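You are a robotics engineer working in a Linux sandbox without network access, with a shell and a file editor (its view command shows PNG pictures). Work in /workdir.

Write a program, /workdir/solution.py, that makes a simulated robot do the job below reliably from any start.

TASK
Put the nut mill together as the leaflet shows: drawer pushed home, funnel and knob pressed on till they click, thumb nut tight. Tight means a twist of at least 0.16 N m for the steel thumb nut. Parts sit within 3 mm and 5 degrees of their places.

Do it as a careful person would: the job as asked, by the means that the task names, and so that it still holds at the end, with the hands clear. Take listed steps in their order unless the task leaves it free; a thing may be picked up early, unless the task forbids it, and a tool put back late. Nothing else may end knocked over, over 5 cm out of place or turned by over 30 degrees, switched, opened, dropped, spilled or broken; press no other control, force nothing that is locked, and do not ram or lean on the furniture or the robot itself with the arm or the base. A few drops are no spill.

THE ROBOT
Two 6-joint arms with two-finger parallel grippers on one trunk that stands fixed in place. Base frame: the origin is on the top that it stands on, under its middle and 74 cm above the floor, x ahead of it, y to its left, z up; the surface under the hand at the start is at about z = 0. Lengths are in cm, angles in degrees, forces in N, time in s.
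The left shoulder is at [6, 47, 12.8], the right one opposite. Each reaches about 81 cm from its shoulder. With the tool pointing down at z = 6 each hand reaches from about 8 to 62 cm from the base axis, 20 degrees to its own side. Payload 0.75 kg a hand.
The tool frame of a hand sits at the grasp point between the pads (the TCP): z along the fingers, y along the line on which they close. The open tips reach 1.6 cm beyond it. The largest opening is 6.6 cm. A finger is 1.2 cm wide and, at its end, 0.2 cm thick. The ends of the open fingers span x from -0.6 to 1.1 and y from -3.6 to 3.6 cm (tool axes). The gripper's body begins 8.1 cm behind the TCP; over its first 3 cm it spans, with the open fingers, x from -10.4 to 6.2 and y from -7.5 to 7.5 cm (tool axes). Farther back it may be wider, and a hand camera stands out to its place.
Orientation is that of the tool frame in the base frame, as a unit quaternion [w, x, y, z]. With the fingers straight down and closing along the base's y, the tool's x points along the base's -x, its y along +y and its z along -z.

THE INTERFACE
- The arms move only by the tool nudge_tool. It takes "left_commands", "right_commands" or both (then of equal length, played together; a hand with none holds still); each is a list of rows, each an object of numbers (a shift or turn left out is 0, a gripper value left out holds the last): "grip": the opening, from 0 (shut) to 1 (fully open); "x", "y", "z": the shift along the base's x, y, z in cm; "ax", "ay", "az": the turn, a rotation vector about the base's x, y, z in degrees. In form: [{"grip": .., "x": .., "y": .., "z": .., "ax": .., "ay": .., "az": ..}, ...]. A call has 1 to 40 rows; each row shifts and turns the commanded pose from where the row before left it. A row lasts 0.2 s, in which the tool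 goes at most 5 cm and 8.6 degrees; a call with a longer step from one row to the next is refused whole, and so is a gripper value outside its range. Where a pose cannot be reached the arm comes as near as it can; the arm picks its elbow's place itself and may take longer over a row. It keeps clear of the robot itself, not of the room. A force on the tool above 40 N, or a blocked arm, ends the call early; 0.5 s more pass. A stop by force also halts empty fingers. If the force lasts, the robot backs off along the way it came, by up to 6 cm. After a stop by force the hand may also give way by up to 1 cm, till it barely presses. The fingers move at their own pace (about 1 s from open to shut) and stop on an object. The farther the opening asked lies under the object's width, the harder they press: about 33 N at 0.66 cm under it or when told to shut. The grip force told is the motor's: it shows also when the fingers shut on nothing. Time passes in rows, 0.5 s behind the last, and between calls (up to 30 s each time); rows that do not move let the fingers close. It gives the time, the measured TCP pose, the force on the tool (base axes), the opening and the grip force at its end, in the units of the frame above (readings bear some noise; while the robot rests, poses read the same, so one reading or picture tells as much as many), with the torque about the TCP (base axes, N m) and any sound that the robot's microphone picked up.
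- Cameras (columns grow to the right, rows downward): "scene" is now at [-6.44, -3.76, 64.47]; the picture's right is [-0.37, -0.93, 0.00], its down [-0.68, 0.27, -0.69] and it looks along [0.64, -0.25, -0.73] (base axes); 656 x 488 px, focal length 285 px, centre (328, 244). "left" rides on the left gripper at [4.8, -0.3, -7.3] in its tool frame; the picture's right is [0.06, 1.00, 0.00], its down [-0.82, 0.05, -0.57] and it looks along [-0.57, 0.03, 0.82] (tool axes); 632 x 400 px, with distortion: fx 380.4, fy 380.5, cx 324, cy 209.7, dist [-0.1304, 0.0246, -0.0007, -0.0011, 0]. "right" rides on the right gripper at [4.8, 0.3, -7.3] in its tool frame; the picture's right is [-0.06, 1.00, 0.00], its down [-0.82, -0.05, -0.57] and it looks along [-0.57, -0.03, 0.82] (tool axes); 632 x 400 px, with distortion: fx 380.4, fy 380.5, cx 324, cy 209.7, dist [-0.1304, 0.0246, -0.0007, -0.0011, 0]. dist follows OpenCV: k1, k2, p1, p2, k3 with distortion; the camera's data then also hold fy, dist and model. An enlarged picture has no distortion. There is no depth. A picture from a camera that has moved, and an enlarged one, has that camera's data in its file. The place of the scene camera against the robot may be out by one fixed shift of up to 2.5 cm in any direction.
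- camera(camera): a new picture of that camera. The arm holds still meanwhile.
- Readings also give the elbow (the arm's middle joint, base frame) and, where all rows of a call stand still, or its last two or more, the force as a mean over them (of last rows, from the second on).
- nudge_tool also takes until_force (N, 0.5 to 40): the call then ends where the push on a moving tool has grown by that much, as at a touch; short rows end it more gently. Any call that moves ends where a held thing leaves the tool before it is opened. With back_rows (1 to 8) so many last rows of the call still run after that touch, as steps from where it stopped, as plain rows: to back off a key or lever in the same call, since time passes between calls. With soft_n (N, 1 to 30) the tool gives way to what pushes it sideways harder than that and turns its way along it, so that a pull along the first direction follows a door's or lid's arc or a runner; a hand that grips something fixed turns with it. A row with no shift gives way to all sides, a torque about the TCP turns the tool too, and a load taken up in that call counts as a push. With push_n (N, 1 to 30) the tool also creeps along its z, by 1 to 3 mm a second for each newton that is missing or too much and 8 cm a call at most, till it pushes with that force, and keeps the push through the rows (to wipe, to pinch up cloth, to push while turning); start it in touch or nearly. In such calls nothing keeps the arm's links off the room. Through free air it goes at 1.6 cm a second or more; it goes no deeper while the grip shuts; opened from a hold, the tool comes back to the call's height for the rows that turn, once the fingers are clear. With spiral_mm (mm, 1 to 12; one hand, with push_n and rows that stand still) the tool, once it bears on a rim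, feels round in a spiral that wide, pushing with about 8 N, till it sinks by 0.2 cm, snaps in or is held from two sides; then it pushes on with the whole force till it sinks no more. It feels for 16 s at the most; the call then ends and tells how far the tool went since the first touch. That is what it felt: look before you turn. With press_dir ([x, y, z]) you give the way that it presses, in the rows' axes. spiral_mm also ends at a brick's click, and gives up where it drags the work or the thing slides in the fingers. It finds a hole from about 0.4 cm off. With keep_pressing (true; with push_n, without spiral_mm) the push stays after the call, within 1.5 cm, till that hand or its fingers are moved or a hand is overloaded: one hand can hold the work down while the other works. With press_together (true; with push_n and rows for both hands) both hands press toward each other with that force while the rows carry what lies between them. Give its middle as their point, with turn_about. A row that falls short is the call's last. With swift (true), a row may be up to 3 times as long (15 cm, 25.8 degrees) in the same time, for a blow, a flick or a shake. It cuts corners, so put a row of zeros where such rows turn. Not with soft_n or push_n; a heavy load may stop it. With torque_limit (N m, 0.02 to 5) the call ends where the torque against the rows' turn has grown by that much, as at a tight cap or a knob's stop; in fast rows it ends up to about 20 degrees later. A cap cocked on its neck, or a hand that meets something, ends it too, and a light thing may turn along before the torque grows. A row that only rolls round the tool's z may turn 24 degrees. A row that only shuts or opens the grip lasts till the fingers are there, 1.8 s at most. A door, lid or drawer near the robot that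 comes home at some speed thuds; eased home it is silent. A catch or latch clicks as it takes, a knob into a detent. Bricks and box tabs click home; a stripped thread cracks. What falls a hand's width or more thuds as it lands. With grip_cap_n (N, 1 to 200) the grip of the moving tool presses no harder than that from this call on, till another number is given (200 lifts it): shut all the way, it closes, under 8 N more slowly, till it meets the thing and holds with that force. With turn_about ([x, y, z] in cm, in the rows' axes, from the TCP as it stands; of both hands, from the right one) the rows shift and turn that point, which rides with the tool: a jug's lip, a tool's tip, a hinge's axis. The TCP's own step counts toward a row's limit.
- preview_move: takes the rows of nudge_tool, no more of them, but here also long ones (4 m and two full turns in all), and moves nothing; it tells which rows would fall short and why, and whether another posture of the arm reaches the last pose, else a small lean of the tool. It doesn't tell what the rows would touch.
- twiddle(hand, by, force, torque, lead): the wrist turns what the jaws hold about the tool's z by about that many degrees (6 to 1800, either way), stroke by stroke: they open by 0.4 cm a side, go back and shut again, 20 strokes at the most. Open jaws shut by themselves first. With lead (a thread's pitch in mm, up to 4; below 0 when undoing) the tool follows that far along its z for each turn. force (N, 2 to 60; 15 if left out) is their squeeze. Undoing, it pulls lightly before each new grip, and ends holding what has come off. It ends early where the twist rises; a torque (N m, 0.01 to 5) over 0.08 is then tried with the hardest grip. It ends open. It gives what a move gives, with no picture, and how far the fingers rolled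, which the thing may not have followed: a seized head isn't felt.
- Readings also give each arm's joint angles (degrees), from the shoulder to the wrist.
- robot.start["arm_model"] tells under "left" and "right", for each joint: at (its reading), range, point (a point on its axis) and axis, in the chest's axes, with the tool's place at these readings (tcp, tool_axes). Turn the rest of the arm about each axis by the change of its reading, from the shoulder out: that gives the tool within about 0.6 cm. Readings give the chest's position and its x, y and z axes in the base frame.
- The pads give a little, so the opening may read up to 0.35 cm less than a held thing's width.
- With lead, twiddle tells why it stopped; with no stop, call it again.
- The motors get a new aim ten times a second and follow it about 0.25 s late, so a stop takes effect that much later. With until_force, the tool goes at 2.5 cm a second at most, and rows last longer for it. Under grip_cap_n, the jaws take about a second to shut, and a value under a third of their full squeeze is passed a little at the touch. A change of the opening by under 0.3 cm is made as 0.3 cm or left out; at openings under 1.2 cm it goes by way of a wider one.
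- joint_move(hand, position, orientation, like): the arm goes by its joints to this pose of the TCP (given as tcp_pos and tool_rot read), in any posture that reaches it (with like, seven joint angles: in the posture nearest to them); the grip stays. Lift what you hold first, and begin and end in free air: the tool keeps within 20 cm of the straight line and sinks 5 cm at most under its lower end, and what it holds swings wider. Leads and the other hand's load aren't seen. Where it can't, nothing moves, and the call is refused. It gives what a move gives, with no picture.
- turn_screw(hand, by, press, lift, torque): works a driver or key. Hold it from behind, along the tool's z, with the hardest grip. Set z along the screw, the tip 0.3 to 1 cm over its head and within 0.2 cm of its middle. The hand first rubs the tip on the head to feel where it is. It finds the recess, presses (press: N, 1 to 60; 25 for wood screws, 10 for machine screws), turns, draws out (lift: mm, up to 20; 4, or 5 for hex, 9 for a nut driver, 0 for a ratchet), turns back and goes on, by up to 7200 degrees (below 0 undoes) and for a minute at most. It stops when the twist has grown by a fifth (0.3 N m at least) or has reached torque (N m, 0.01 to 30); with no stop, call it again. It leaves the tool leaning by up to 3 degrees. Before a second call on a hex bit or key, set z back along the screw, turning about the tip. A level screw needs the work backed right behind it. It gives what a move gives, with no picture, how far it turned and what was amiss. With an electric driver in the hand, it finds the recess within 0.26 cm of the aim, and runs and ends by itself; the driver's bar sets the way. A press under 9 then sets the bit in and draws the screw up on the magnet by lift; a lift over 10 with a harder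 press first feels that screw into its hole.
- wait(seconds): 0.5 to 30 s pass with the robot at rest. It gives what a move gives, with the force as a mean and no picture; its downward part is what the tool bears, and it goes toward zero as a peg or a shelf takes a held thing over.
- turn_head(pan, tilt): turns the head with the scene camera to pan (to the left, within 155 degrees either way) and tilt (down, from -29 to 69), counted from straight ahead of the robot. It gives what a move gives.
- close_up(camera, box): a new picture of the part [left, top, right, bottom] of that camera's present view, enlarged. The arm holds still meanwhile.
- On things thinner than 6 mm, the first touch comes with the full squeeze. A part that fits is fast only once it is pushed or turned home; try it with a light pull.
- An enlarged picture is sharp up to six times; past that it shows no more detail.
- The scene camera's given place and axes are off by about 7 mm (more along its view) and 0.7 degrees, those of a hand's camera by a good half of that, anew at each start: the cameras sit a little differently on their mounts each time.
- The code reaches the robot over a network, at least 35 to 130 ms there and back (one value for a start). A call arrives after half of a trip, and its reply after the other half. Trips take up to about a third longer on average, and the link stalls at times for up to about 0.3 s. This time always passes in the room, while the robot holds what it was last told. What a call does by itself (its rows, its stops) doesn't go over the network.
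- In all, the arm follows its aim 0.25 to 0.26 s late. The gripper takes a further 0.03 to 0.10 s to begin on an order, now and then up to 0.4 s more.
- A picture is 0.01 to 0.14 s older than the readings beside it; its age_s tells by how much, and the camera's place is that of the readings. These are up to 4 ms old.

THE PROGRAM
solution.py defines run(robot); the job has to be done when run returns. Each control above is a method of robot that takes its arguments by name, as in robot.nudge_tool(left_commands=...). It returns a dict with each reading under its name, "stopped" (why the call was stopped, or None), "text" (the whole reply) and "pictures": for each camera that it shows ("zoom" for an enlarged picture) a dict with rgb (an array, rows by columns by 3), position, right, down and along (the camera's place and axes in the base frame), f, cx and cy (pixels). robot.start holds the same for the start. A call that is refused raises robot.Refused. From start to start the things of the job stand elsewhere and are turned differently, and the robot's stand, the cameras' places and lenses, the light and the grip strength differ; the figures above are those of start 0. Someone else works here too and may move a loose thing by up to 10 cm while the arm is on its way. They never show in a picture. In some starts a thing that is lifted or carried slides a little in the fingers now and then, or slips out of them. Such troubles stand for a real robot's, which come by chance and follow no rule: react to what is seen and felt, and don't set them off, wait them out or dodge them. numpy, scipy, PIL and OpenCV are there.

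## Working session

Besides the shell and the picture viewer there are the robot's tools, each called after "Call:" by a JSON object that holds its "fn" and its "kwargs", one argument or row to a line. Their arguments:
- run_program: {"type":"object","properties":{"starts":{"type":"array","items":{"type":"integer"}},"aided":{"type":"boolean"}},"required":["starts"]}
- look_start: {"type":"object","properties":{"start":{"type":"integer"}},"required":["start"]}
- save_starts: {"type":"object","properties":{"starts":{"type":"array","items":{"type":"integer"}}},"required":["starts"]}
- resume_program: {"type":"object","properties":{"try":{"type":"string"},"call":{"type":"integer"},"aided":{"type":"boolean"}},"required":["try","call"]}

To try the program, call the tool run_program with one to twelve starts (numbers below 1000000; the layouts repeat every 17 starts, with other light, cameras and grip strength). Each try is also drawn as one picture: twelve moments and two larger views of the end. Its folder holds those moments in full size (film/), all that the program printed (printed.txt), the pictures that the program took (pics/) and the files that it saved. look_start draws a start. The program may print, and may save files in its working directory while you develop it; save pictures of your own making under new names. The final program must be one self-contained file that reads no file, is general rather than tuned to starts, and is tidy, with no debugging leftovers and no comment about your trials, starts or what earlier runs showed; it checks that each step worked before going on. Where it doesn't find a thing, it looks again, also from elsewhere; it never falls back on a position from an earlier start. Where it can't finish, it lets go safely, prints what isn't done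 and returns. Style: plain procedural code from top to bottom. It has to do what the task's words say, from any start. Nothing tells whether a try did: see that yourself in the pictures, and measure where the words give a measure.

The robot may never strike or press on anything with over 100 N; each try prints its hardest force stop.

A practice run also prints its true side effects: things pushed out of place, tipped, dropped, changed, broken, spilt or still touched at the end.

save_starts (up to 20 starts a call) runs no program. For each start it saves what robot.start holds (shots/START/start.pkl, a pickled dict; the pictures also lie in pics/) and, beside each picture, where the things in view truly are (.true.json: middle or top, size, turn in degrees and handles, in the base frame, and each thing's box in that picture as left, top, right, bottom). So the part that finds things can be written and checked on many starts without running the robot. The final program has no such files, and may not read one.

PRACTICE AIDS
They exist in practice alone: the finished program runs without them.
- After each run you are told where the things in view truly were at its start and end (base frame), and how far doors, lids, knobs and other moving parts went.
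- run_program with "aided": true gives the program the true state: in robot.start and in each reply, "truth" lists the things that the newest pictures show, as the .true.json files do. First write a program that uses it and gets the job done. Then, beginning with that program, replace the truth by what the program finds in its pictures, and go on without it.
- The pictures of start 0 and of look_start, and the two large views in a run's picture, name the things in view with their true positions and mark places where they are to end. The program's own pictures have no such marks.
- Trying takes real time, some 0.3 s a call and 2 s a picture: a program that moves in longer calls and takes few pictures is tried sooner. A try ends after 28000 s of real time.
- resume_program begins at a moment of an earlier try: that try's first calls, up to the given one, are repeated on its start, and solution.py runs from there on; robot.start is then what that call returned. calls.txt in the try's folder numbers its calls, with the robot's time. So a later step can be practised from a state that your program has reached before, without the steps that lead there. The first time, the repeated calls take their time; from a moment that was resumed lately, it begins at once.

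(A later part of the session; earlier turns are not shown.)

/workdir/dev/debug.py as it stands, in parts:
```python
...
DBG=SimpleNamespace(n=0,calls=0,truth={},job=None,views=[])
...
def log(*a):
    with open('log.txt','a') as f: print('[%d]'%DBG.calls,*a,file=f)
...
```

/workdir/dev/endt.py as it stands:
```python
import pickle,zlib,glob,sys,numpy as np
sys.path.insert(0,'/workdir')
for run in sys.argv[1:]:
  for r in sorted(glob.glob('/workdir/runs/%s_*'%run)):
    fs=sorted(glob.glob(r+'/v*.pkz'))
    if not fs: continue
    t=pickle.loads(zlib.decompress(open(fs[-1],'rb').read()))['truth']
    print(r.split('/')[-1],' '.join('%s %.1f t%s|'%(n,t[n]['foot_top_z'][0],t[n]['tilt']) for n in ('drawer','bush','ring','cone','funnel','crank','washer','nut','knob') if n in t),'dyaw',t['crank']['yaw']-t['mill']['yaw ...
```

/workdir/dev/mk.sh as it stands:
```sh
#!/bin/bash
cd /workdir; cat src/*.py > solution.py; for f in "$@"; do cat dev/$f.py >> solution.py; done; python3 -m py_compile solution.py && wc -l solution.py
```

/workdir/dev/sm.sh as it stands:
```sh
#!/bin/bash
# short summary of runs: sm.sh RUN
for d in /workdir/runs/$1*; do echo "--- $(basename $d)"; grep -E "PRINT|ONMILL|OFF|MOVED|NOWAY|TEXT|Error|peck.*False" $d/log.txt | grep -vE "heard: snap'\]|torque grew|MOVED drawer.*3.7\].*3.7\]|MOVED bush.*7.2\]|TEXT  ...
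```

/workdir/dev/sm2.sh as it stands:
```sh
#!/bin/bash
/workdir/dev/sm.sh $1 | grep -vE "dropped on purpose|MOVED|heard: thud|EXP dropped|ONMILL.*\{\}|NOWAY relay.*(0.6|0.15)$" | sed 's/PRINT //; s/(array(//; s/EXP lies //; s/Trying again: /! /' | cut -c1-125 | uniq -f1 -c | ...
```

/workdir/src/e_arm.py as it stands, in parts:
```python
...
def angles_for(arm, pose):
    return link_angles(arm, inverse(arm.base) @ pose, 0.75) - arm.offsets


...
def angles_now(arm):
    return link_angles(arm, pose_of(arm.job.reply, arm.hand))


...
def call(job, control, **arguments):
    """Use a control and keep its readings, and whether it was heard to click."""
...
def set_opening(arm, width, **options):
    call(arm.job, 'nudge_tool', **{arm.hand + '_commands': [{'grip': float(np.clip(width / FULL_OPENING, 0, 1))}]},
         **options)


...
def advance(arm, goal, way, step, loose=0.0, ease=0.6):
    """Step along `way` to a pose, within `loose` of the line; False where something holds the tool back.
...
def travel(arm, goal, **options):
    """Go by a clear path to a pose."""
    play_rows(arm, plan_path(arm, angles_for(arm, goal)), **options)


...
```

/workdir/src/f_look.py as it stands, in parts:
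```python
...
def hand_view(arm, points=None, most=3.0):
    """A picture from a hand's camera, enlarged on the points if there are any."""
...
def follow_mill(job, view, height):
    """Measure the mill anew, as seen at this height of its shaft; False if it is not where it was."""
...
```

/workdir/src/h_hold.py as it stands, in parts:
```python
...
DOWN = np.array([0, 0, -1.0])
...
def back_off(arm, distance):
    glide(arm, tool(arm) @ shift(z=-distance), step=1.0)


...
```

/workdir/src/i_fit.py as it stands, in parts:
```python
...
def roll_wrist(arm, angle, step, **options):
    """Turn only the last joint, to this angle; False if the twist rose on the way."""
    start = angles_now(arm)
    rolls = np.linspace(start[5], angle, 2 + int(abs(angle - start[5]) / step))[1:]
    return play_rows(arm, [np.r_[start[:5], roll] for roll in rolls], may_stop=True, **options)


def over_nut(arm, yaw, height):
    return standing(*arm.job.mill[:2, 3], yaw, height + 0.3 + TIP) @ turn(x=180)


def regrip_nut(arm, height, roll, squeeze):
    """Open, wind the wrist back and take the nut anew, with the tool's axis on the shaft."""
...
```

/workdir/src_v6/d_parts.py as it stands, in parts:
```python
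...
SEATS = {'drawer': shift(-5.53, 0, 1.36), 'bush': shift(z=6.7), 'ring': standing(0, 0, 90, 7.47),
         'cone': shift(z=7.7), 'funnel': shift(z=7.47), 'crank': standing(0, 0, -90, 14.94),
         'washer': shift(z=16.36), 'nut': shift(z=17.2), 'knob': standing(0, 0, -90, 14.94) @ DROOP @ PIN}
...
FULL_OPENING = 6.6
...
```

Call:
{"fn": "run_program", "kwargs": {
  "starts": [107,108,109,110,111,112,113,114,115,116,117,118],
  "aided": true
}}

```text
start 107: the program ran to its end; ended at 1117 s after 670 calls; force stops 0; side effects: none; picture: runs/054_start107/film.png
truly, at the start (base frame, cm): red mill body middle [30.8, -16.1, 9.2], turned -88.0 degrees; wooden mill drawer middle [35.7, 0.6, 2.3], turned -94.0 degrees; toothed ring middle [22.4, 12.0, 1.5], turned 11.0 degrees; grinding cone middle [35.4, 11.2, 4.3], turned 16.0 degrees; iron crank middle [34.3, -51.3, 1.1], turned 162.0 degrees; black washer middle [9.6, -25.9, 0.4], turned 43.0 degrees; cream feed funnel middle [38.9, -39.9, 3.2], turned 99.0 degrees; wooden crank knob middle [25.6, -35.6, 1.6], turned -14.0 degrees; steel thumb nut middle [24.9, -28.0, 0.8], turned 144.0 degrees; long sleeve middle [46.0, 46.5, 5.6], turned 90.0 degrees; steel spout middle [38.7, 42.7, 2.0], turned 90.0 degrees; hopper middle [44.5, 33.0, 3.9], turned 90.0 degrees; long sleeve middle [46.0, 64.5, 5.6], turned 90.0 degrees; peg board middle [46.0, 55.5, 1.5], turned -90.0 degrees; green portion slide middle [29.5, 35.3, 1.6], turned 0.0 degrees; filler base middle [27.5, 55.5, 8.7], turned -90.0 degrees
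truly, at the end (base frame, cm): red mill body middle [30.8, -16.1, 9.2], turned -88.0 degrees; wooden mill drawer middle [32.8, -16.0, 3.7], turned -88.0 degrees; toothed ring middle [34.7, -16.0, 9.0], turned -89.0 degrees; grinding cone middle [34.7, -16.0, 12.0], turned -88.0 degrees; iron crank middle [34.9, -20.1, 15.8], turned -88.0 degrees; black washer middle [34.8, -16.0, 16.8], turned 20.0 degrees; cream feed funnel middle [34.7, -16.0, 10.7], turned 117.0 degrees; wooden crank knob middle [35.1, -24.6, 16.9], turned -24.0 degrees; steel thumb nut middle [34.7, -16.0, 18.0], turned 103.0 degrees; long sleeve middle [46.0, 46.5, 5.6], turned 90.0 degrees; steel spout middle [38.7, 42.7, 2.0], turned 90.0 degrees; filler base middle [27.5, 55.5, 8.7], turned -90.0 degrees; green portion slide middle [29.5, 35.3, 1.6], turned 0.0 degrees; hopper middle [44.5, 33.0, 3.9], turned 90.0 degrees; long sleeve middle [46.0, 64.5, 5.6], turned 90.0 degrees; peg board middle [46.0, 55.5, 1.5], turned -90.0 degrees

start 108: the program ran to its end; ended at 984 s after 600 calls; force stops 0; side effects: none; picture: runs/054_start108/film.png
truly, at the start (base frame, cm): red mill body middle [26.6, -17.6, 9.2], turned -94.0 degrees; wooden mill drawer middle [20.2, -0.1, 2.3], turned 87.0 degrees; toothed ring middle [37.7, -0.6, 1.5], turned -41.0 degrees; brass bush middle [43.2, -16.5, 0.5], turned -1.0 degrees; grinding cone middle [30.2, 10.0, 4.3], turned 104.0 degrees; iron crank middle [20.8, -39.1, 1.1], turned 161.0 degrees; black washer middle [12.5, -31.0, 0.4], turned -46.0 degrees; cream feed funnel middle [36.0, -38.5, 3.2], turned 71.0 degrees; wooden crank knob middle [6.7, -21.9, 1.6], turned 51.0 degrees; steel thumb nut middle [23.8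, -32.1, 0.8], turned -74.0 degrees; long sleeve middle [41.0, 46.5, 5.6], turned 90.0 degrees; steel spout middle [33.7, 42.7, 2.0], turned 90.0 degrees; hopper middle [39.5, 33.0, 3.9], turned 90.0 degrees; peg board middle [41.0, 55.5, 1.5], turned -90.0 degrees; leaflet middle [56.9, 55.5, 13.3], turned -90.0 degrees; long sleeve middle [41.0, 64.5, 5.6], turned 90.0 degrees
truly, at the end (base frame, cm): red mill body middle [26.6, -17.6, 9.2], turned -94.0 degrees; wooden mill drawer middle [28.6, -17.7, 3.7], turned -94.0 degrees; toothed ring middle [30.5, -17.9, 9.0], turned -93.0 degrees; brass bush middle [30.5, -17.9, 7.2], turned -18.0 degrees; grinding cone middle [30.5, -17.9, 12.0], turned 175.0 degrees; iron crank middle [30.2, -22.0, 15.8], turned -95.0 degrees; black washer middle [30.5, -17.9, 16.8], turned -101.0 degrees; cream feed funnel middle [30.5, -17.9, 10.7], turned 84.0 degrees; wooden crank knob middle [29.8, -26.5, 16.9], turned -27.0 degrees; steel thumb nut middle [30.5, -17.9, 18.0], turned -18.0 degrees; long sleeve middle [41.0, 46.5, 5.6], turned 90.0 degrees; steel spout middle [33.7, 42.7, 2.0], turned 90.0 degrees; hopper middle [39.5, 33.0, 3.9], turned 90.0 degrees; green portion slide middle [24.5, 35.3, 1.6], turned 0.0 degrees; filler base middle [22.5, 55.5, 8.7], turned -90.0 degrees; peg board middle [41.0, 55.5, 1.5], turned -90.0 degrees

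start 109: the program ran to its end; ended at 1052 s after 632 calls; force stops 0; side effects: none; picture: runs/054_start109/film.png
truly, at the start (base frame, cm): red mill body middle [28.8, -19.7, 9.2], turned -97.0 degrees; wooden mill drawer middle [16.5, 6.7, 2.3], turned -116.0 degrees; toothed ring middle [38.2, -5.1, 1.5], turned -91.0 degrees; brass bush middle [40.7, 1.4, 0.5], turned -5.0 degrees; grinding cone middle [42.6, 10.0, 4.3], turned 33.0 degrees; iron crank middle [30.5, -50.0, 1.1], turned -105.0 degrees; black washer middle [27.1, -35.0, 0.4], turned 88.0 degrees; cream feed funnel middle [42.7, -41.1, 3.2], turned -82.0 degrees; wooden crank knob middle [12.0, -31.4, 1.6], turned 161.0 degrees; steel thumb nut middle [16.0, -7.6, 0.8], turned -100.0 degrees; long sleeve middle [46.0, 46.5, 5.6], turned 90.0 degrees; steel spout middle [38.7, 42.7, 2.0], turned 90.0 degrees; hopper middle [44.5, 33.0, 3.9], turned 90.0 degrees; peg board middle [46.0, 55.5, 1.5], turned -90.0 degrees; long sleeve middle [46.0, 64.5, 5.6], turned 90.0 degrees; green portion slide middle [29.5, 35.3, 1.6], turned 0.0 degrees
truly, at the end (base frame, cm): red mill body middle [28.8, -19.7, 9.2], turned -97.0 degrees; wooden mill drawer middle [30.7, -19.9, 3.7], turned -97.0 degrees; toothed ring middle [32.6, -20.1, 9.0], turned -97.0 degrees; brass bush middle [32.7, -20.1, 7.2], turned -15.0 degrees; grinding cone middle [32.7, -20.2, 12.0], turned -7.0 degrees; iron crank middle [32.2, -24.2, 15.8], turned -97.0 degrees; black washer middle [32.7, -20.2, 16.8], turned -125.0 degrees; cream feed funnel middle [32.7, -20.2, 10.7], turned -71.0 degrees; wooden crank knob middle [31.6, -28.7, 16.9], turned 103.0 degrees; steel thumb nut middle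 [32.7, -20.2, 18.0], turned -126.0 degrees; long sleeve middle [46.0, 46.5, 5.6], turned 90.0 degrees; steel spout middle [38.7, 42.7, 2.0], turned 90.0 degrees; filler base middle [27.5, 55.5, 8.7], turned -90.0 degrees; green portion slide middle [29.5, 35.3, 1.6], turned 0.0 degrees; hopper middle [44.5, 33.0, 3.9], turned 90.0 degrees; long sleeve middle [46.0, 64.5, 5.6], turned 90.0 degrees

start 110: the program ran to its end; ended at 1102 s after 674 calls; force stops 0; side effects: none; picture: runs/054_start110/film.png
truly, at the start (base frame, cm): red mill body middle [28.8, -13.3, 9.2], turned -87.0 degrees; wooden mill drawer middle [16.2, 4.5, 2.3], turned 95.0 degrees; toothed ring middle [32.1, 1.0, 1.5], turned 83.0 degrees; brass bush middle [16.4, 14.5, 0.5], turned 53.0 degrees; grinding cone middle [30.2, 9.4, 4.3], turned 39.0 degrees; iron crank middle [27.1, -28.8, 1.1], turned -90.0 degrees; black washer middle [25.2, -40.2, 0.4], turned 157.0 degrees; cream feed funnel middle [38.5, -35.8, 3.2], turned 111.0 degrees; wooden crank knob middle [9.7, -15.4, 1.6], turned 137.0 degrees; steel thumb nut middle [8.1, -31.3, 0.8], turned 116.0 degrees; green hopper lid middle [24.5, 23.0, 1.6], turned 90.0 degrees; leaflet middle [56.9, -17.0, 13.3], turned -90.0 degrees; hopper middle [39.5, 33.0, 3.9], turned 90.0 degrees; green portion slide middle [24.5, 35.3, 1.6], turned 0.0 degrees
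truly, at the end (base frame, cm): red mill body middle [28.8, -13.3, 9.2], turned -87.0 degrees; wooden mill drawer middle [30.7, -13.1, 3.7], turned -87.0 degrees; toothed ring middle [32.6, -13.2, 9.0], turned 93.0 degrees; grinding cone middle [32.7, -13.1, 12.0], turned 4.0 degrees; iron crank middle [32.9, -17.3, 15.8], turned -86.0 degrees; black washer middle [32.7, -13.2, 16.8], turned -174.0 degrees; cream feed funnel middle [32.7, -13.1, 10.7], turned 109.0 degrees; wooden crank knob middle [33.2, -21.8, 16.9], turned 87.0 degrees; steel thumb nut middle [32.7, -13.1, 18.0], turned 80.0 degrees; long sleeve middle [41.0, 46.5, 5.6], turned 90.0 degrees; steel spout middle [33.7, 42.7, 2.0], turned 90.0 degrees; hopper middle [39.5, 33.0, 3.9], turned 90.0 degrees; green portion slide middle [24.5, 35.3, 1.6], turned 0.0 degrees; long sleeve middle [41.0, 64.5, 5.6], turned 90.0 degrees; filler base middle [22.5, 55.5, 8.7], turned -90.0 degrees; peg board middle [41.0, 55.5, 1.5], turned -90.0 degrees

start 111: the program ran to its end; ended at 1222 s after 756 calls; force stops 0; side effects: none; picture: runs/054_start111/film.png
truly, at the start (base frame, cm): red mill body middle [34.4, -21.2, 9.2], turned -99.0 degrees; wooden mill drawer middle [28.5, 0.4, 2.3], turned 46.0 degrees; toothed ring middle [44.7, -5.1, 1.5], turned -103.0 degrees; brass bush middle [15.6, -13.6, 0.5], turned -22.0 degrees; grinding cone middle [41.1, 10.5, 4.3], turned -83.0 degrees; iron crank middle [29.8, -37.3, 1.1], turned -9.0 degrees; black washer middle [19.6, -12.5, 0.4], turned -86.0 degrees; cream feed funnel middle [43.0, -39.7, 3.2], turned 92.0 degrees; wooden crank knob middle [18.1, -32.8, 1.6], turned -126.0 degrees; steel thumb nut middle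 [18.2, -26.6, 0.8], turned -147.0 degrees; long sleeve middle [46.0, 41.5, 5.6], turned 90.0 degrees; long sleeve middle [46.0, 59.5, 5.6], turned 90.0 degrees; steel spout middle [38.7, 37.7, 2.0], turned 90.0 degrees; peg board middle [46.0, 50.5, 1.5], turned -90.0 degrees; filler base middle [27.5, 50.5, 8.7], turned -90.0 degrees; leaflet middle [61.9, 50.5, 13.3], turned -90.0 degrees
truly, at the end (base frame, cm): red mill body middle [34.4, -21.2, 9.2], turned -99.0 degrees; wooden mill drawer middle [36.3, -21.6, 3.7], turned -99.0 degrees; toothed ring middle [38.3, -21.8, 9.0], turned 81.0 degrees; grinding cone middle [38.3, -21.8, 12.0], turned -99.0 degrees; iron crank middle [37.6, -25.9, 15.8], turned -99.0 degrees; black washer middle [38.3, -21.9, 16.8], turned -104.0 degrees; cream feed funnel middle [38.3, -21.8, 10.7], turned 84.0 degrees; wooden crank knob middle [36.9, -30.3, 16.9], turned -167.0 degrees; steel thumb nut middle [38.3, -21.8, 18.0], turned -9.0 degrees; long sleeve middle [46.0, 41.5, 5.6], turned 90.0 degrees; filler base middle [27.5, 50.5, 8.7], turned -90.0 degrees; steel spout middle [38.7, 37.7, 2.0], turned 90.0 degrees; long sleeve middle [46.0, 59.5, 5.6], turned 90.0 degrees; green portion slide middle [29.5, 30.3, 1.6], turned 0.0 degrees; peg board middle [46.0, 50.5, 1.5], turned -90.0 degrees; hopper middle [44.5, 28.0, 3.9], turned 90.0 degrees

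start 112: the program ran to its end; ended at 1058 s after 630 calls; force stops 0; side effects: none; picture: runs/054_start112/film.png
truly, at the start (base frame, cm): red mill body middle [31.4, -18.1, 9.2], turned -91.0 degrees; wooden mill drawer middle [21.8, 6.5, 2.3], turned -27.0 degrees; toothed ring middle [42.6, 14.2, 1.5], turned 177.0 degrees; brass bush middle [46.0, -18.3, 0.5], turned 56.0 degrees; grinding cone middle [37.3, -5.0, 4.3], turned 0.0 degrees; iron crank middle [46.8, -47.4, 1.1], turned -71.0 degrees; black washer middle [21.7, -50.0, 0.4], turned 48.0 degrees; cream feed funnel middle [44.7, -33.3, 3.2], turned 90.0 degrees; wooden crank knob middle [27.5, -43.2, 1.6], turned 78.0 degrees; steel thumb nut middle [33.1, -34.7, 0.8], turned -26.0 degrees; long sleeve middle [46.0, 46.5, 5.6], turned 90.0 degrees; steel spout middle [38.7, 42.7, 2.0], turned 90.0 degrees; hopper middle [44.5, 33.0, 3.9], turned 90.0 degrees; peg board middle [46.0, 55.5, 1.5], turned -90.0 degrees; green portion slide middle [29.5, 35.3, 1.6], turned 0.0 degrees; long sleeve middle [46.0, 64.5, 5.6], turned 90.0 degrees
truly, at the end (base frame, cm): red mill body middle [31.4, -18.1, 9.2], turned -91.0 degrees; wooden mill drawer middle [33.3, -18.1, 3.7], turned -91.0 degrees; toothed ring middle [35.3, -18.2, 9.0], turned 89.0 degrees; brass bush middle [35.3, -18.1, 7.2], turned 10.0 degrees; grinding cone middle [35.3, -18.2, 12.0], turned -1.0 degrees; iron crank middle [35.2, -22.3, 15.8], turned -91.0 degrees; black washer middle [35.3, -18.2, 16.8], turned 101.0 degrees; cream feed funnel middle [35.3, -18.2, 10.7], turned 133.0 degrees; wooden crank knob middle [35.2, -26.8, 16.9], turned 89.0 degrees; steel thumb nut middle [35.3,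 -18.2, 18.0], turned -7.0 degrees; long sleeve middle [46.0, 46.5, 5.6], turned 90.0 degrees; steel spout middle [38.7, 42.7, 2.0], turned 90.0 degrees; filler base middle [27.5, 55.5, 8.7], turned -90.0 degrees; green portion slide middle [29.5, 35.3, 1.6], turned 0.0 degrees; hopper middle [44.5, 33.0, 3.9], turned 90.0 degrees; long sleeve middle [46.0, 64.5, 5.6], turned 90.0 degrees

start 113: the program ran to its end; ended at 1095 s after 661 calls; force stops 0; side effects: none; picture: runs/054_start113/film.png
truly, at the start (base frame, cm): red mill body middle [31.4, -10.2, 9.2], turned -77.0 degrees; wooden mill drawer middle [20.3, 9.6, 2.3], turned -99.0 degrees; toothed ring middle [46.9, 9.3, 1.5], turned -10.0 degrees; brass bush middle [47.0, -10.2, 0.5], turned -85.0 degrees; grinding cone middle [39.4, 9.3, 4.3], turned 45.0 degrees; iron crank middle [29.1, -31.7, 1.1], turned 28.0 degrees; black washer middle [25.1, -40.5, 0.4], turned -119.0 degrees; cream feed funnel middle [44.4, -31.0, 3.2], turned 91.0 degrees; wooden crank knob middle [18.5, -29.8, 1.6], turned -22.0 degrees; steel thumb nut middle [44.5, -42.3, 0.8], turned -38.0 degrees; green hopper lid middle [29.5, 23.0, 1.6], turned 90.0 degrees; hopper middle [44.5, 33.0, 3.9], turned 90.0 degrees; leaflet middle [61.9, -17.0, 13.3], turned -90.0 degrees; green portion slide middle [29.5, 35.3, 1.6], turned 0.0 degrees
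truly, at the end (base frame, cm): red mill body middle [31.4, -10.2, 9.2], turned -77.0 degrees; wooden mill drawer middle [33.3, -9.8, 3.7], turned -77.0 degrees; toothed ring middle [35.1, -9.3, 9.0], turned -78.0 degrees; brass bush middle [35.1, -9.3, 7.2], turned -90.0 degrees; grinding cone middle [35.2, -9.3, 12.0], turned -78.0 degrees; iron crank middle [36.1, -13.3, 15.8], turned -78.0 degrees; black washer middle [35.2, -9.4, 16.8], turned -74.0 degrees; cream feed funnel middle [35.2, -9.3, 10.7], turned 105.0 degrees; wooden crank knob middle [37.0, -17.8, 16.9], turned -41.0 degrees; steel thumb nut middle [35.2, -9.3, 18.0], turned 12.0 degrees; long sleeve middle [46.0, 46.5, 5.6], turned 90.0 degrees; steel spout middle [38.7, 42.7, 2.0], turned 90.0 degrees; filler base middle [27.5, 55.5, 8.7], turned -90.0 degrees; green portion slide middle [29.5, 35.3, 1.6], turned 0.0 degrees; hopper middle [44.5, 33.0, 3.9], turned 90.0 degrees; long sleeve middle [46.0, 64.5, 5.6], turned 90.0 degrees

start 114: the program ran to its end; ended at 1228 s after 745 calls; force stops 0; side effects: none; picture: runs/054_start114/film.png
truly, at the start (base frame, cm): red mill body middle [33.2, -18.1, 9.2], turned -89.0 degrees; wooden mill drawer middle [21.2, 2.2, 2.3], turned -173.0 degrees; toothed ring middle [43.6, -3.0, 1.5], turned -95.0 degrees; brass bush middle [37.6, 11.0, 0.5], turned 136.0 degrees; grinding cone middle [43.9, 18.0, 4.3], turned 19.0 degrees; iron crank middle [47.7, -46.7, 1.1], turned -175.0 degrees; black washer middle [48.4, -12.9, 0.4], turned -111.0 degrees; cream feed funnel middle [42.0, -35.8, 3.2], turned 82.0 degrees; wooden crank knob middle [48.1, -22.0, 1.6], turned -130.0 degrees; steel thumb nut middle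 [14.0, -35.0, 0.8], turned 77.0 degrees; leaflet middle [61.9, -17.0, 13.3], turned -90.0 degrees; green hopper lid middle [29.5, 23.0, 1.6], turned 90.0 degrees; hopper middle [44.5, 33.0, 3.9], turned 90.0 degrees; green portion slide middle [29.5, 35.3, 1.6], turned 0.0 degrees
truly, at the end (base frame, cm): red mill body middle [33.2, -18.1, 9.2], turned -89.0 degrees; wooden mill drawer middle [35.1, -17.9, 3.7], turned -89.0 degrees; toothed ring middle [37.0, -18.0, 9.0], turned -89.0 degrees; grinding cone middle [37.1, -18.0, 12.0], turned -89.0 degrees; iron crank middle [37.2, -22.1, 15.8], turned -89.0 degrees; black washer middle [37.1, -18.0, 16.8], turned 116.0 degrees; cream feed funnel middle [37.1, -18.0, 10.7], turned 76.0 degrees; wooden crank knob middle [37.2, -26.6, 16.9], turned -120.0 degrees; steel thumb nut middle [37.1, -18.0, 18.0], turned 57.0 degrees; long sleeve middle [46.0, 46.5, 5.6], turned 90.0 degrees; steel spout middle [38.7, 42.7, 2.0], turned 90.0 degrees; filler base middle [27.5, 55.5, 8.7], turned -90.0 degrees; green portion slide middle [29.5, 35.3, 1.6], turned 0.0 degrees; hopper middle [44.5, 33.0, 3.9], turned 90.0 degrees; long sleeve middle [46.0, 64.5, 5.6], turned 90.0 degrees; peg board middle [46.0, 55.5, 1.5], turned -90.0 degrees

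start 115: the program ran to its end; ended at 1028 s after 635 calls; force stops 0; side effects: none; picture: runs/054_start115/film.png
truly, at the start (base frame, cm): red mill body middle [32.1, -17.0, 9.2], turned -90.0 degrees; wooden mill drawer middle [31.1, -1.7, 2.3], turned -84.0 degrees; toothed ring middle [44.0, -3.6, 1.5], turned -84.0 degrees; brass bush middle [18.6, 3.1, 0.5], turned -56.0 degrees; grinding cone middle [25.5, 9.3, 4.3], turned -131.0 degrees; iron crank middle [26.0, -36.7, 1.1], turned 138.0 degrees; black washer middle [13.3, -10.0, 0.4], turned -127.0 degrees; cream feed funnel middle [42.1, -35.1, 3.2], turned 2.0 degrees; wooden crank knob middle [7.0, -20.0, 1.6], turned 151.0 degrees; steel thumb nut middle [47.3, -21.8, 0.8], turned 125.0 degrees; long sleeve middle [46.0, 46.5, 5.6], turned 90.0 degrees; steel spout middle [38.7, 42.7, 2.0], turned 90.0 degrees; hopper middle [44.5, 33.0, 3.9], turned 90.0 degrees; long sleeve middle [46.0, 64.5, 5.6], turned 90.0 degrees; peg board middle [46.0, 55.5, 1.5], turned -90.0 degrees; leaflet middle [61.8, 55.5, 13.3], turned -90.0 degrees
truly, at the end (base frame, cm): red mill body middle [32.1, -17.0, 9.2], turned -90.0 degrees; wooden mill drawer middle [34.1, -17.0, 3.7], turned -90.0 degrees; toothed ring middle [36.0, -17.0, 9.0], turned -90.0 degrees; grinding cone middle [36.0, -17.0, 12.0], turned -179.0 degrees; iron crank middle [36.1, -21.1, 15.8], turned -89.0 degrees; black washer middle [36.1, -17.0, 16.8], turned -152.0 degrees; cream feed funnel middle [36.0, -17.0, 10.7], turned -2.0 degrees; wooden crank knob middle [36.1, -25.6, 16.9], turned 82.0 degrees; steel thumb nut middle [36.0, -17.0, 18.0], turned 111.0 degrees; long sleeve middle [46.0,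 46.5, 5.6], turned 90.0 degrees; steel spout middle [38.7, 42.7, 2.0], turned 90.0 degrees; filler base middle [27.5, 55.5, 8.7], turned -90.0 degrees; green portion slide middle [29.5, 35.3, 1.6], turned 0.0 degrees; hopper middle [44.5, 33.0, 3.9], turned 90.0 degrees; long sleeve middle [46.0, 64.5, 5.6], turned 90.0 degrees; peg board middle [46.0, 55.5, 1.5], turned -90.0 degrees

start 116: the program ran to its end; ended at 1115 s after 687 calls; force stops 0; side effects: none; picture: runs/054_start116/film.png
truly, at the start (base frame, cm): red mill body middle [32.9, -17.8, 9.2], turned -88.0 degrees; wooden mill drawer middle [18.2, 1.3, 2.3], turned -115.0 degrees; toothed ring middle [45.5, 4.0, 1.5], turned -32.0 degrees; brass bush middle [47.4, -11.8, 0.5], turned 103.0 degrees; grinding cone middle [41.2, 12.0, 4.3], turned -20.0 degrees; iron crank middle [11.9, -17.3, 1.1], turned -76.0 degrees; black washer middle [47.9, -17.6, 0.4], turned 35.0 degrees; cream feed funnel middle [38.6, -39.1, 3.2], turned 100.0 degrees; wooden crank knob middle [23.5, -51.2, 1.6], turned 80.0 degrees; steel thumb nut middle [28.0, -37.2, 0.8], turned -135.0 degrees; green hopper lid middle [29.5, 23.0, 1.6], turned 90.0 degrees; leaflet middle [61.9, -17.0, 13.3], turned -90.0 degrees; hopper middle [44.5, 33.0, 3.9], turned 90.0 degrees; green portion slide middle [29.5, 35.3, 1.6], turned 0.0 degrees
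truly, at the end (base frame, cm): red mill body middle [32.9, -17.8, 9.2], turned -88.0 degrees; wooden mill drawer middle [34.9, -17.8, 3.7], turned -88.0 degrees; toothed ring middle [36.8, -17.7, 9.0], turned -87.0 degrees; brass bush middle [36.8, -17.6, 7.2], turned -20.0 degrees; grinding cone middle [36.8, -17.6, 12.0], turned -88.0 degrees; iron crank middle [37.0, -21.7, 15.8], turned -88.0 degrees; black washer middle [36.9, -17.7, 16.8], turned -150.0 degrees; cream feed funnel middle [36.8, -17.6, 10.7], turned 118.0 degrees; wooden crank knob middle [37.1, -26.3, 16.9], turned 52.0 degrees; steel thumb nut middle [36.8, -17.6, 18.0], turned -113.0 degrees; long sleeve middle [46.0, 46.5, 5.6], turned 90.0 degrees; steel spout middle [38.7, 42.7, 2.0], turned 90.0 degrees; filler base middle [27.5, 55.5, 8.7], turned -90.0 degrees; green portion slide middle [29.5, 35.3, 1.6], turned 0.0 degrees; hopper middle [44.5, 33.0, 3.9], turned 90.0 degrees; long sleeve middle [46.0, 64.5, 5.6], turned 90.0 degrees

start 117: the program ran to its end; ended at 1197 s after 754 calls; force stops 0; side effects: none; picture: runs/054_start117/film.png
truly, at the start (base frame, cm): red mill body middle [29.7, -17.0, 9.2], turned -90.0 degrees; wooden mill drawer middle [25.1, 1.7, 2.3], turned -118.0 degrees; toothed ring middle [45.7, -5.2, 1.5], turned 92.0 degrees; brass bush middle [41.3, 19.7, 0.5], turned -163.0 degrees; grinding cone middle [38.0, 11.8, 4.3], turned 161.0 degrees; iron crank middle [28.7, -36.7, 1.1], turned 79.0 degrees; black washer middle [46.4, -14.5, 0.4], turned -157.0 degrees; cream feed funnel middle [43.8, -33.1, 3.2], turned 94.0 degrees; wooden crank knob middle [11.4, -27.7, 1.6], turned -52.0 degrees; steel thumb nut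 middle [37.1, -45.1, 0.8], turned 131.0 degrees; green hopper lid middle [29.5, 23.0, 1.6], turned 90.0 degrees; leaflet middle [62.1, -20.6, 13.3], turned -90.0 degrees; hopper middle [44.5, 33.0, 3.9], turned 90.0 degrees; green portion slide middle [29.5, 35.3, 1.6], turned 0.0 degrees
truly, at the end (base frame, cm): red mill body middle [29.7, -17.0, 9.2], turned -90.0 degrees; wooden mill drawer middle [31.6, -16.9, 3.7], turned -90.0 degrees; toothed ring middle [33.5, -16.9, 9.0], turned 91.0 degrees; grinding cone middle [33.6, -17.0, 12.0], turned 90.0 degrees; iron crank middle [33.6, -21.1, 15.8], turned -90.0 degrees; black washer middle [33.6, -17.0, 16.8], turned -151.0 degrees; cream feed funnel middle [33.6, -17.0, 10.7], turned 117.0 degrees; wooden crank knob middle [33.7, -25.6, 16.9], turned -103.0 degrees; steel thumb nut middle [33.6, -17.0, 18.0], turned 174.0 degrees; long sleeve middle [46.0, 46.5, 5.6], turned 90.0 degrees; steel spout middle [38.7, 42.7, 2.0], turned 90.0 degrees; filler base middle [27.5, 55.5, 8.7], turned -90.0 degrees; green portion slide middle [29.5, 35.3, 1.6], turned 0.0 degrees; hopper middle [44.5, 33.0, 3.9], turned 90.0 degrees; long sleeve middle [46.0, 64.5, 5.6], turned 90.0 degrees; peg board middle [46.0, 55.5, 1.5], turned -90.0 degrees

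start 118: the program ran to its end; ended at 1121 s after 672 calls; force stops 0; side effects: none; picture: runs/054_start118/film.png
truly, at the start (base frame, cm): red mill body middle [31.6, -17.6, 9.2], turned -87.0 degrees; wooden mill drawer middle [21.4, 6.3, 2.3], turned 69.0 degrees; toothed ring middle [33.9, 5.2, 1.5], turned -91.0 degrees; brass bush middle [41.6, 10.0, 0.5], turned 83.0 degrees; grinding cone middle [43.7, -3.5, 4.3], turned 22.0 degrees; iron crank middle [2.3, -28.6, 1.1], turned 113.0 degrees; black washer middle [21.0, -32.7, 0.4], turned 153.0 degrees; cream feed funnel middle [40.0, -39.7, 3.2], turned 159.0 degrees; wooden crank knob middle [24.7, -45.5, 1.6], turned 141.0 degrees; steel thumb nut middle [47.1, -17.5, 0.8], turned 4.0 degrees; long sleeve middle [46.0, 46.5, 5.6], turned 90.0 degrees; steel spout middle [38.7, 42.7, 2.0], turned 90.0 degrees; hopper middle [44.5, 33.0, 3.9], turned 90.0 degrees; long sleeve middle [46.0, 64.5, 5.6], turned 90.0 degrees; peg board middle [46.0, 55.5, 1.5], turned -90.0 degrees; green portion slide middle [29.5, 35.3, 1.6], turned 0.0 degrees
truly, at the end (base frame, cm): red mill body middle [31.6, -17.6, 9.2], turned -87.0 degrees; wooden mill drawer middle [33.6, -17.5, 3.7], turned -87.0 degrees; toothed ring middle [35.5, -17.4, 9.0], turned -86.0 degrees; brass bush middle [35.6, -17.4, 7.2], turned -7.0 degrees; grinding cone middle [35.5, -17.4, 12.0], turned 4.0 degrees; iron crank middle [35.8, -21.5, 15.8], turned -86.0 degrees; black washer middle [35.6, -17.4, 16.8], turned 150.0 degrees; cream feed funnel middle [35.5, -17.4, 10.7], turned 178.0 degrees; wooden crank knob middle [36.2, -26.0, 16.9], turned 171.0 degrees; steel thumb nut middle [35.5, -17.4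, 18.0], turned 27.0 degrees; long sleeve middle [46.0, 46.5, 5.6], turned 90.0 degrees; steel spout middle [38.7, 42.7, 2.0], turned 90.0 degrees; green portion slide middle [29.5, 35.3, 1.6], turned 0.0 degrees; hopper middle [44.5, 33.0, 3.9], turned 90.0 degrees; filler base middle [27.5, 55.5, 8.7], turned -90.0 degrees; green hopper lid middle [29.5, 23.0, 1.6], turned 90.0 degrees
```

```bash
cd /workdir && dev/sm2.sh 054 | grep -v "SEAT knob"; python3 dev/endt.py 054 | sed 's/drawer 1.4 t0| bush 6.7 t[01]| ring 7.5 t0| cone 7.7 t[01]| funnel 7.5 t0|/ok/'
```

```text
--- 054_start107
[670] The nut mill is assembled.
--- 054_start108
[600] The nut mill is assembled.
--- 054_start109
[71] ! the drawer is not where it was.
[632] The nut mill is assembled.
--- 054_start110
[518] peck nut False 1.27
[674] The nut mill is assembled.
--- 054_start111
[82] ! the nut is not in the hand.
      2 [120] !  in row 6 (right hand): the held thing left the tool.
[507] OFF nut 0.03 0.67 1.96 90.00 -0.22 -0.00
[517] !  in row 6 (right hand): the held thing left the tool.
[532] OFF nut 0.07 -0.88 1.58 1.18 126.74 -0.00
[756] The nut mill is assembled.
--- 054_start112
[81] ! the bush is not in the hand.
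[630] The nut mill is assembled.
--- 054_start113
[56] OFF ring 0.10 0.22 -0.24 0.00 0.00 -21.76
[589] nudge_tool TEXT None ["right hand out of reach, approached as far as the arm can: row 1 (row 1: the arm can't take that
[661] The nut mill is assembled.
--- 054_start114
[493] !  in row 6 (right hand): the held thing left the tool.
[745] The nut mill is assembled.
--- 054_start115
[98] ! the nut is not where it was.
[635] The nut mill is assembled.
--- 054_start116
[687] The nut mill is assembled.
--- 054_start117
[385] ! the funnel is not in the hand.
[559] peck nut False 1.11
[572] peck nut False 1.03
[588] peck nut False 1.19
[754] The nut mill is assembled.
--- 054_start118
[180] ! the bush is not where it was.
[672] The nut mill is assembled.
054_start107 ok crank 14.3 t4| washer 16.3 t3| nut 17.2 t0| knob 15.2 t4| dyaw 0.0
054_start108 ok crank 14.4 t4| washer 16.3 t3| nut 17.2 t0| knob 15.2 t4| dyaw -1.0
054_start109 ok crank 14.3 t4| washer 16.3 t3| nut 17.2 t0| knob 15.2 t4| dyaw 0.0
054_start110 ok crank 14.3 t4| washer 16.3 t3| nut 17.2 t0| knob 15.2 t4| dyaw 1.0
054_start111 ok crank 14.3 t4| washer 16.3 t3| nut 17.2 t0| knob 15.2 t4| dyaw 0.0
054_start112 ok crank 14.3 t4| washer 16.3 t3| nut 17.2 t0| knob 15.2 t4| dyaw 0.0
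054_start113 ok crank 14.4 t4| washer 16.3 t3| nut 17.2 t0| knob 15.2 t4| dyaw -1.0
054_start114 ok crank 14.3 t4| washer 16.3 t3| nut 17.2 t0| knob 15.2 t4| dyaw 0.0
054_start115 ok crank 14.3 t4| washer 16.3 t3| nut 17.2 t0| knob 15.2 t4| dyaw 1.0
054_start116 ok crank 14.3 t4| washer 16.3 t3| nut 17.2 t0| knob 15.2 t4| dyaw 0.0
054_start117 ok crank 14.3 t4| washer 16.3 t3| nut 17.2 t0| knob 15.2 t4| dyaw 0.0
054_start118 ok crank 14.3 t4| washer 16.3 t3| nut 17.2 t0| knob 15.2 t4| dyaw 1.0
```

```bash
cd /workdir && awk -F'[][]' '$2>=535 && $2<=640' runs/054_start117/log.txt | grep -v "  g " | cut -c1-150 | head -60; echo ------; awk -F'[][]' '$2>=580 && $2<=600' runs/054_start113/log.txt | grep -v "  g " | cut -c1-330 | head -20
```

```text
[536] fit_near nut 0.68 328 0.12 0.06 0.00 0.00 o 69
[539]  settle True 1 -0.07 -0.09 -0.04
[542]  advance True 3 0.03 0.07 -0.07 F 1.50 0.00 4.00 
[542]  settle True 0 0.03 0.06 0.13
[545] grip nut w 2.83 0.81 394 0.04 0.01 -0.05 -0.35 1.11 -0.00 o 70
[547] grip nut w 2.81 0.77 392 0.01 0.01 0.09 0.13 3.03 -0.01 o 71
[548] mill right True 0.93 281 0.00 0.00 0.00 o 72
[550]  advance True 1 -0.09 0.08 -0.13 F 7.90 8.50 4.30 part z 19.57
[553]  advance True 3 -0.06 -0.08 -0.08 F 3.10 2.80 3.60 part z 18.77
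[554]  settle True 1 -0.00 -0.07 -0.03
[559]  advance False 5 -0.04 -0.00 0.36 F -1.00 -2.00 -0.50 part z 18.31
[559] peck nut False 1.11
[560]  advance True 0 -0.05 -0.26 0.05 F -2.80 -2.70 -5.90 part z 18.90
[566]  settle True 6 -0.03 0.03 -0.02
[572]  advance False 6 -0.08 -0.01 0.28 F -4.90 -6.00 -4.00 part z 18.23
[572] peck nut False 1.03
[576] grip nut w 2.81 0.77 394 -0.00 0.00 0.01 -0.17 0.21 0.00 o 73
[577] mill right True 0.92 298 0.00 0.00 0.00 o 74
[579]  advance True 1 -0.01 0.09 -0.18 F 7.50 7.80 3.60 part z 19.52
[582]  advance True 3 0.07 -0.15 -0.01 F 3.40 4.60 3.10 part z 18.84
[584]  settle True 2 0.03 0.02 -0.04
[588]  advance False 4 -0.05 -0.01 0.44 F -4.50 -3.50 -2.30 part z 18.39
[588] peck nut False 1.19
[592]  advance True 3 -0.05 -0.04 -0.04 F 4.20 5.10 1.50 part z 18.81
[592]  settle True 0 -0.05 -0.04 0.01
[597]  advance True 5 -0.05 -0.07 0.03 F 2.70 0.90 7.80 part z 17.98
[599]  advance False 2 -0.05 -0.07 0.78 F 3.60 3.60 13.30 part z 17.98
[599] peck nut True 0.78
[600]  roll True 149 0.06 -0.09 0.04 19.56 F 4.40 6.10 10.70 2.83
[604] mill scene True 0.95 765 0.00 0.00 -0.00 o 75
[604] SEAT nut 0.73 sup 0.95 0.02 -0.02 0.73 1.08 -1.00 -100.00 true ('0.00 0.00 0.70 30.00', 0) o 76
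[607] mill right True 0.96 451 -0.02 -0.02 0.21 o 77
[612]  advance True 5 0.02 0.02 -0.14 F 1.50 0.80 4.30 
[614]  settle True 0 -0.08 -0.02 -0.19
[617]  roll True 149 0.07 -0.04 -0.03 19.31 F -4.80 -5.60 3.20 2.85
[621]  settle True 2 -0.02 -0.06 0.02
[624]  roll True 150 0.03 -0.01 0.03 19.50 F 1.60 2.50 10.10 2.83
[627]  settle True 1 -0.01 0.05 -0.12
[629]  roll True 150 0.03 0.00 0.11 19.28 F -1.50 0.20 -6.20 2.85
[631]  settle True 0 -0.03 -0.08 -0.04
[633]  roll True 150 0.08 -0.06 -0.01 19.29 F 3.60 5.10 -1.10 2.85
[639]  settle True 4 -0.04 0.03 -0.09
------
[580]  roll True -15 0.34 -0.05 -0.00 19.09 F -1.10 -4.50 -0.60 2.8
[581]  roll True -13 0.33 -0.05 0.01 19.09 F 7.10 6.50 6.20 2.8
[582]  roll True -12 0.35 -0.05 0.01 19.09 F -1.60 -4.00 0.70 2.8
[583]  roll True -10 0.32 -0.05 0.01 19.09 F 2.10 0.30 0.30 2.8
[584]  roll True -8 0.34 -0.05 0.01 19.09 F 3.30 1.60 0.00 2.8
[585]  roll True -7 0.39 -0.05 0.01 19.09 F -1.60 -3.70 -0.30 2.8
[586]  roll True -6 0.31 -0.06 -0.00 19.09 F -6.40 -9.60 -3.00 2.8
[587]  roll True -5 0.44 -0.05 0.01 19.09 F 5.20 5.90 2.10 2.82
[588]  roll True -3 0.49 -0.04 0.01 19.09 F 7.80 6.90 6.00 2.82
[589] nudge_tool TEXT None ["right hand out of reach, approached as far as the arm can: row 1 (row 1: the arm can't take that pose from this posture; short by 0.0 cm and 3.0 degrees)"]
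[592] mill scene True 0.94 819 0.01 0.01 0.03 o 65
[592] SEAT nut 0.07 sup 0.98 -0.00 -0.01 0.07 1.24 -1.03 -119.99 true ('0.01 0.02 0.00 -1.00', 0) o 66
[592] ===== knob t 999.2 867
[592] take right knob cost 0.0 [ 54. -13. 145.   1.  47.   7.]
[595] fit_near knob 0.9 188 0.06 0.04 -0.02 0.00 o 67
[598]  settle True 1 -0.01 -0.11 -0.07
[600]  advance True 2 -0.07 -0.07 -0.23 F 0.30 0.90 4.20 
```

```bash
cd /workdir && for s in 107 108 109 110 111 112 113 114 115 116 117 118; do echo -n "$s: "; grep " roll " runs/054_start$s/log.txt | awk '{printf "%s%s:%s ", ($3=="False"?"!":""), $4,$5}' | cut -c1-330; echo; done
```

```text
107: 150:0.07 150:0.05 150:0.03 150:0.05 149:0.01 150:0.07 149:0.06 !37:-0.23 -30:0.15 -29:0.24 -27:0.21 -25:0.15 -23:0.12 -23:0.21 -21:0.26 -20:0.3 -18:0.3 -17:0.3 -15:0.33 -14:0.32 -12:0.36 -10:0.33 -9:0.41 -8:0.47 

108: 149:0.03 150:0.07 149:0.04 149:0.05 149:0.08 150:0.0 149:0.06 !45:-0.25 -30:0.24 -29:0.27 -27:0.34 -26:0.36 -25:0.35 -23:0.35 -22:0.35 -20:0.36 -18:0.31 -17:0.29 -15:0.28 -13:0.25 -11:0.2 -9:0.11 -7:0.12 -6:0.23 -5:0.27 -4:0.31 -3:0.4 -2:0.47 

109: 150:0.05 150:0.04 149:0.01 149:0.04 149:0.06 149:0.06 150:0.04 !57:-0.17 -30:0.2 -29:0.3 -28:0.26 -26:0.34 -25:0.34 -23:0.36 -21:0.31 -20:0.32 -18:0.31 -18:0.44 -16:0.52 

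110: 149:0.05 150:0.04 150:0.03 150:0.06 150:0.09 150:0.03 150:0.05 !62:-0.3 -29:0.1 -28:0.2 -27:0.21 -26:0.31 -25:0.3 -23:0.27 -22:0.34 -20:0.35 -19:0.36 -17:0.33 -16:0.3 -14:0.37 -13:0.46 

111: 150:0.06 149:0.03 150:0.08 150:0.05 150:0.1 149:0.08 150:0.04 !52:-0.27 -30:0.29 -29:0.34 -28:0.35 -26:0.33 -25:0.33 -23:0.33 -22:0.4 -21:0.35 -19:0.43 -18:0.38 

112: 149:0.06 150:0.05 149:0.06 150:0.03 150:0.07 149:0.05 150:0.05 !48:-0.19 -30:0.23 -28:0.21 -27:0.25 -26:0.27 -24:0.29 -23:0.27 -21:0.33 -20:0.32 -18:0.37 -17:0.35 -16:0.33 -14:0.32 -12:0.35 -11:0.38 -9:0.35 -7:0.31 -5:0.3 -3:0.11 -1:0.1 0:0.17 

113: 150:0.04 150:0.04 149:0.02 150:0.04 150:0.05 150:0.07 150:0.04 !41:-0.21 -30:0.24 -28:0.24 -26:0.18 -24:0.12 -23:0.17 -22:0.23 -21:0.3 -19:0.28 -18:0.26 -16:0.3 -15:0.34 -13:0.33 -12:0.35 -10:0.32 -8:0.34 -7:0.39 -6:0.31 -5:0.44 -3:0.49 

114: 149:0.07 150:0.06 150:0.06 150:0.05 150:0.07 149:0.04 150:0.05 !49:-0.24 -30:0.21 -29:0.32 -27:0.33 -26:0.32 -24:0.35 -23:0.31 -21:0.35 -20:0.33 -18:0.35 -17:0.42 -16:0.37 

115: 150:0.08 150:0.05 149:0.03 150:0.03 150:0.05 150:0.03 150:0.05 !55:-0.24 -30:0.24 -29:0.28 -27:0.28 -26:0.32 -25:0.35 -23:0.33 -21:0.38 -20:0.35 -18:0.33 -18:0.53 -17:0.52 

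116: 149:0.08 150:0.05 150:0.05 150:0.02 149:0.01 149:0.04 149:0.05 !40:-0.19 -31:0.24 -30:0.23 -28:0.26 -27:0.24 -25:0.24 -23:0.12 -22:0.17 -21:0.25 -19:0.26 -18:0.31 -16:0.29 -15:0.34 -13:0.31 -11:0.3 -10:0.39 -9:0.35 -7:0.36 -5:0.37 

117: 149:0.06 149:0.07 150:0.03 150:0.03 150:0.08 150:0.05 149:0.05 !56:-0.25 -31:0.23 -30:0.34 -28:0.33 -27:0.34 -25:0.38 -24:0.34 -22:0.37 -21:0.4 

118: 150:0.03 150:0.04 150:0.05 150:0.02 150:0.03 150:0.01 150:0.02 !53:-0.24 -30:0.21 -29:0.3 -27:0.37 -26:0.31 -25:0.36 -23:0.33 -21:0.32 -20:0.35 -19:0.48 -17:0.49 
```

```bash
cd /workdir && ls runs/054_start112/job_* runs/054_start116/job_knob*; cat dev/res.sh; ls dev/e*.py; cat > dev/e20.py <<'EOF'

def install(job,name):
    if name!='knob': return
    arm=job.right; height=SEATS['nut'][2,3]
    yaw=min(range(0,360,20),key=lambda each:abs(angles_for(arm,over_nut(arm,each,height))[5]))
    travel(arm,over_nut(arm,yaw,height+4)); set_opening(arm,FULL_OPENING)
    follow_mill(job,hand_view(arm),height)
    advance(arm,over_nut(arm,yaw,height+0.2),DOWN,1.0)
    def state(tag):
        call(job,'camera',camera='scene'); call(job,'camera',camera='right')
        log('PRINT EXP',tag,'roll %.1f'%angles_now(arm)[5],'Mz',job.reply['right_moment'][2],'nut',DBG.truth['nut']['yaw'],DBG.truth['nut']['foot_top_z'],'mill',DBG.truth['mill']['yaw'])
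    set_opening(arm,4.0); roll_wrist(arm,-30,22)
    for _ in range(4): roll_wrist(arm,angles_now(arm)[5]+1.5,2); state('free+')
    for _ in range(4): roll_wrist(arm,angles_now(arm)[5]-1.5,2); state('free-')
    regrip_nut(arm,height,0,200); state('gripped')
    for _ in range(24): roll_wrist(arm,angles_now(arm)[5]-1.5,2); state('back')
    for _ in range(40): roll_wrist(arm,angles_now(arm)[5]+1.5,2); state('on')
    set_opening(arm,4.2); back_off(arm,4); state('end')
    job.fitted.append(name)
EOF
```

```text
runs/054_start112/job_bush_159.txt
runs/054_start112/job_cone_293.txt
runs/054_start112/job_crank_393.txt
runs/054_start112/job_drawer_102.txt
runs/054_start112/job_drawer_71.txt
runs/054_start112/job_funnel_338.txt
runs/054_start112/job_knob_558.txt
runs/054_start112/job_nut_453.txt
runs/054_start112/job_ring_226.txt
runs/054_start112/job_washer_424.txt
runs/054_start116/job_knob_600.txt
#!/bin/bash
# usage: res.sh RUN/job_tag_N ...  -> appends the saved jobs to solution.py
echo "RESUME='$(for a in "$@"; do cat /workdir/runs/$a.txt; echo -n ' '; done)'" >> /workdir/solution.py
dev/e1.py
dev/e10.py
dev/e11.py
dev/e12.py
dev/e13.py
dev/e14.py
dev/e15.py
dev/e2.py
dev/e3.py
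dev/e4.py
dev/e5.py
dev/e6.py
dev/e7.py
dev/e8.py
dev/e9.py
dev/elb.py
dev/endt.py
```

```bash
cd /workdir && dev/mk.sh debug hooks e20 && dev/res.sh 054_start112/job_knob_558
```

```text
2584 solution.py
```

Call:
{"fn": "resume_program", "kwargs": {
  "try": "054_start112",
  "call": 558,
  "aided": true
}}

```text
start 112: the program ran to its end; ended at 1068 s after 234 calls; force stops 0; side effects: none; picture: runs/055_start112/film.png
truly, at the start (base frame, cm): red mill body middle [31.4, -18.1, 9.2], turned -91.0 degrees; wooden mill drawer middle [21.8, 6.5, 2.3], turned -27.0 degrees; toothed ring middle [42.6, 14.2, 1.5], turned 177.0 degrees; brass bush middle [46.0, -18.3, 0.5], turned 56.0 degrees; grinding cone middle [37.3, -5.0, 4.3], turned 0.0 degrees; iron crank middle [46.8, -47.4, 1.1], turned -71.0 degrees; black washer middle [21.7, -50.0, 0.4], turned 48.0 degrees; cream feed funnel middle [44.7, -33.3, 3.2], turned 90.0 degrees; wooden crank knob middle [27.5, -43.2, 1.6], turned 78.0 degrees; steel thumb nut middle [33.1, -34.7, 0.8], turned -26.0 degrees; long sleeve middle [46.0, 46.5, 5.6], turned 90.0 degrees; steel spout middle [38.7, 42.7, 2.0], turned 90.0 degrees; hopper middle [44.5, 33.0, 3.9], turned 90.0 degrees; peg board middle [46.0, 55.5, 1.5], turned -90.0 degrees; green portion slide middle [29.5, 35.3, 1.6], turned 0.0 degrees; long sleeve middle [46.0, 64.5, 5.6], turned 90.0 degrees
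truly, at the end (base frame, cm): red mill body middle [31.4, -18.1, 9.2], turned -91.0 degrees; wooden mill drawer middle [33.3, -18.1, 3.7], turned -91.0 degrees; toothed ring middle [35.3, -18.2, 9.0], turned 89.0 degrees; grinding cone middle [35.3, -18.2, 12.0], turned -4.0 degrees; iron crank middle [35.0, -22.3, 15.8], turned -95.0 degrees; black washer middle [35.4, -18.2, 16.8], turned 97.0 degrees; cream feed funnel middle [35.3, -18.2, 10.7], turned 133.0 degrees; wooden crank knob middle [27.5, -43.2, 1.6], turned 78.0 degrees; steel thumb nut middle [35.3, -18.2, 18.0], turned -7.0 degrees; leaflet middle [61.9, -17.0, 13.3], turned -90.0 degrees; long sleeve middle [46.0, 46.5, 5.6], turned 90.0 degrees; steel spout middle [38.7, 42.7, 2.0], turned 90.0 degrees; filler base middle [27.5, 55.5, 8.7], turned -90.0 degrees; green portion slide middle [29.5, 35.3, 1.6], turned 0.0 degrees; hopper middle [44.5, 33.0, 3.9], turned 90.0 degrees; long sleeve middle [46.0, 64.5, 5.6], turned 90.0 degrees
```

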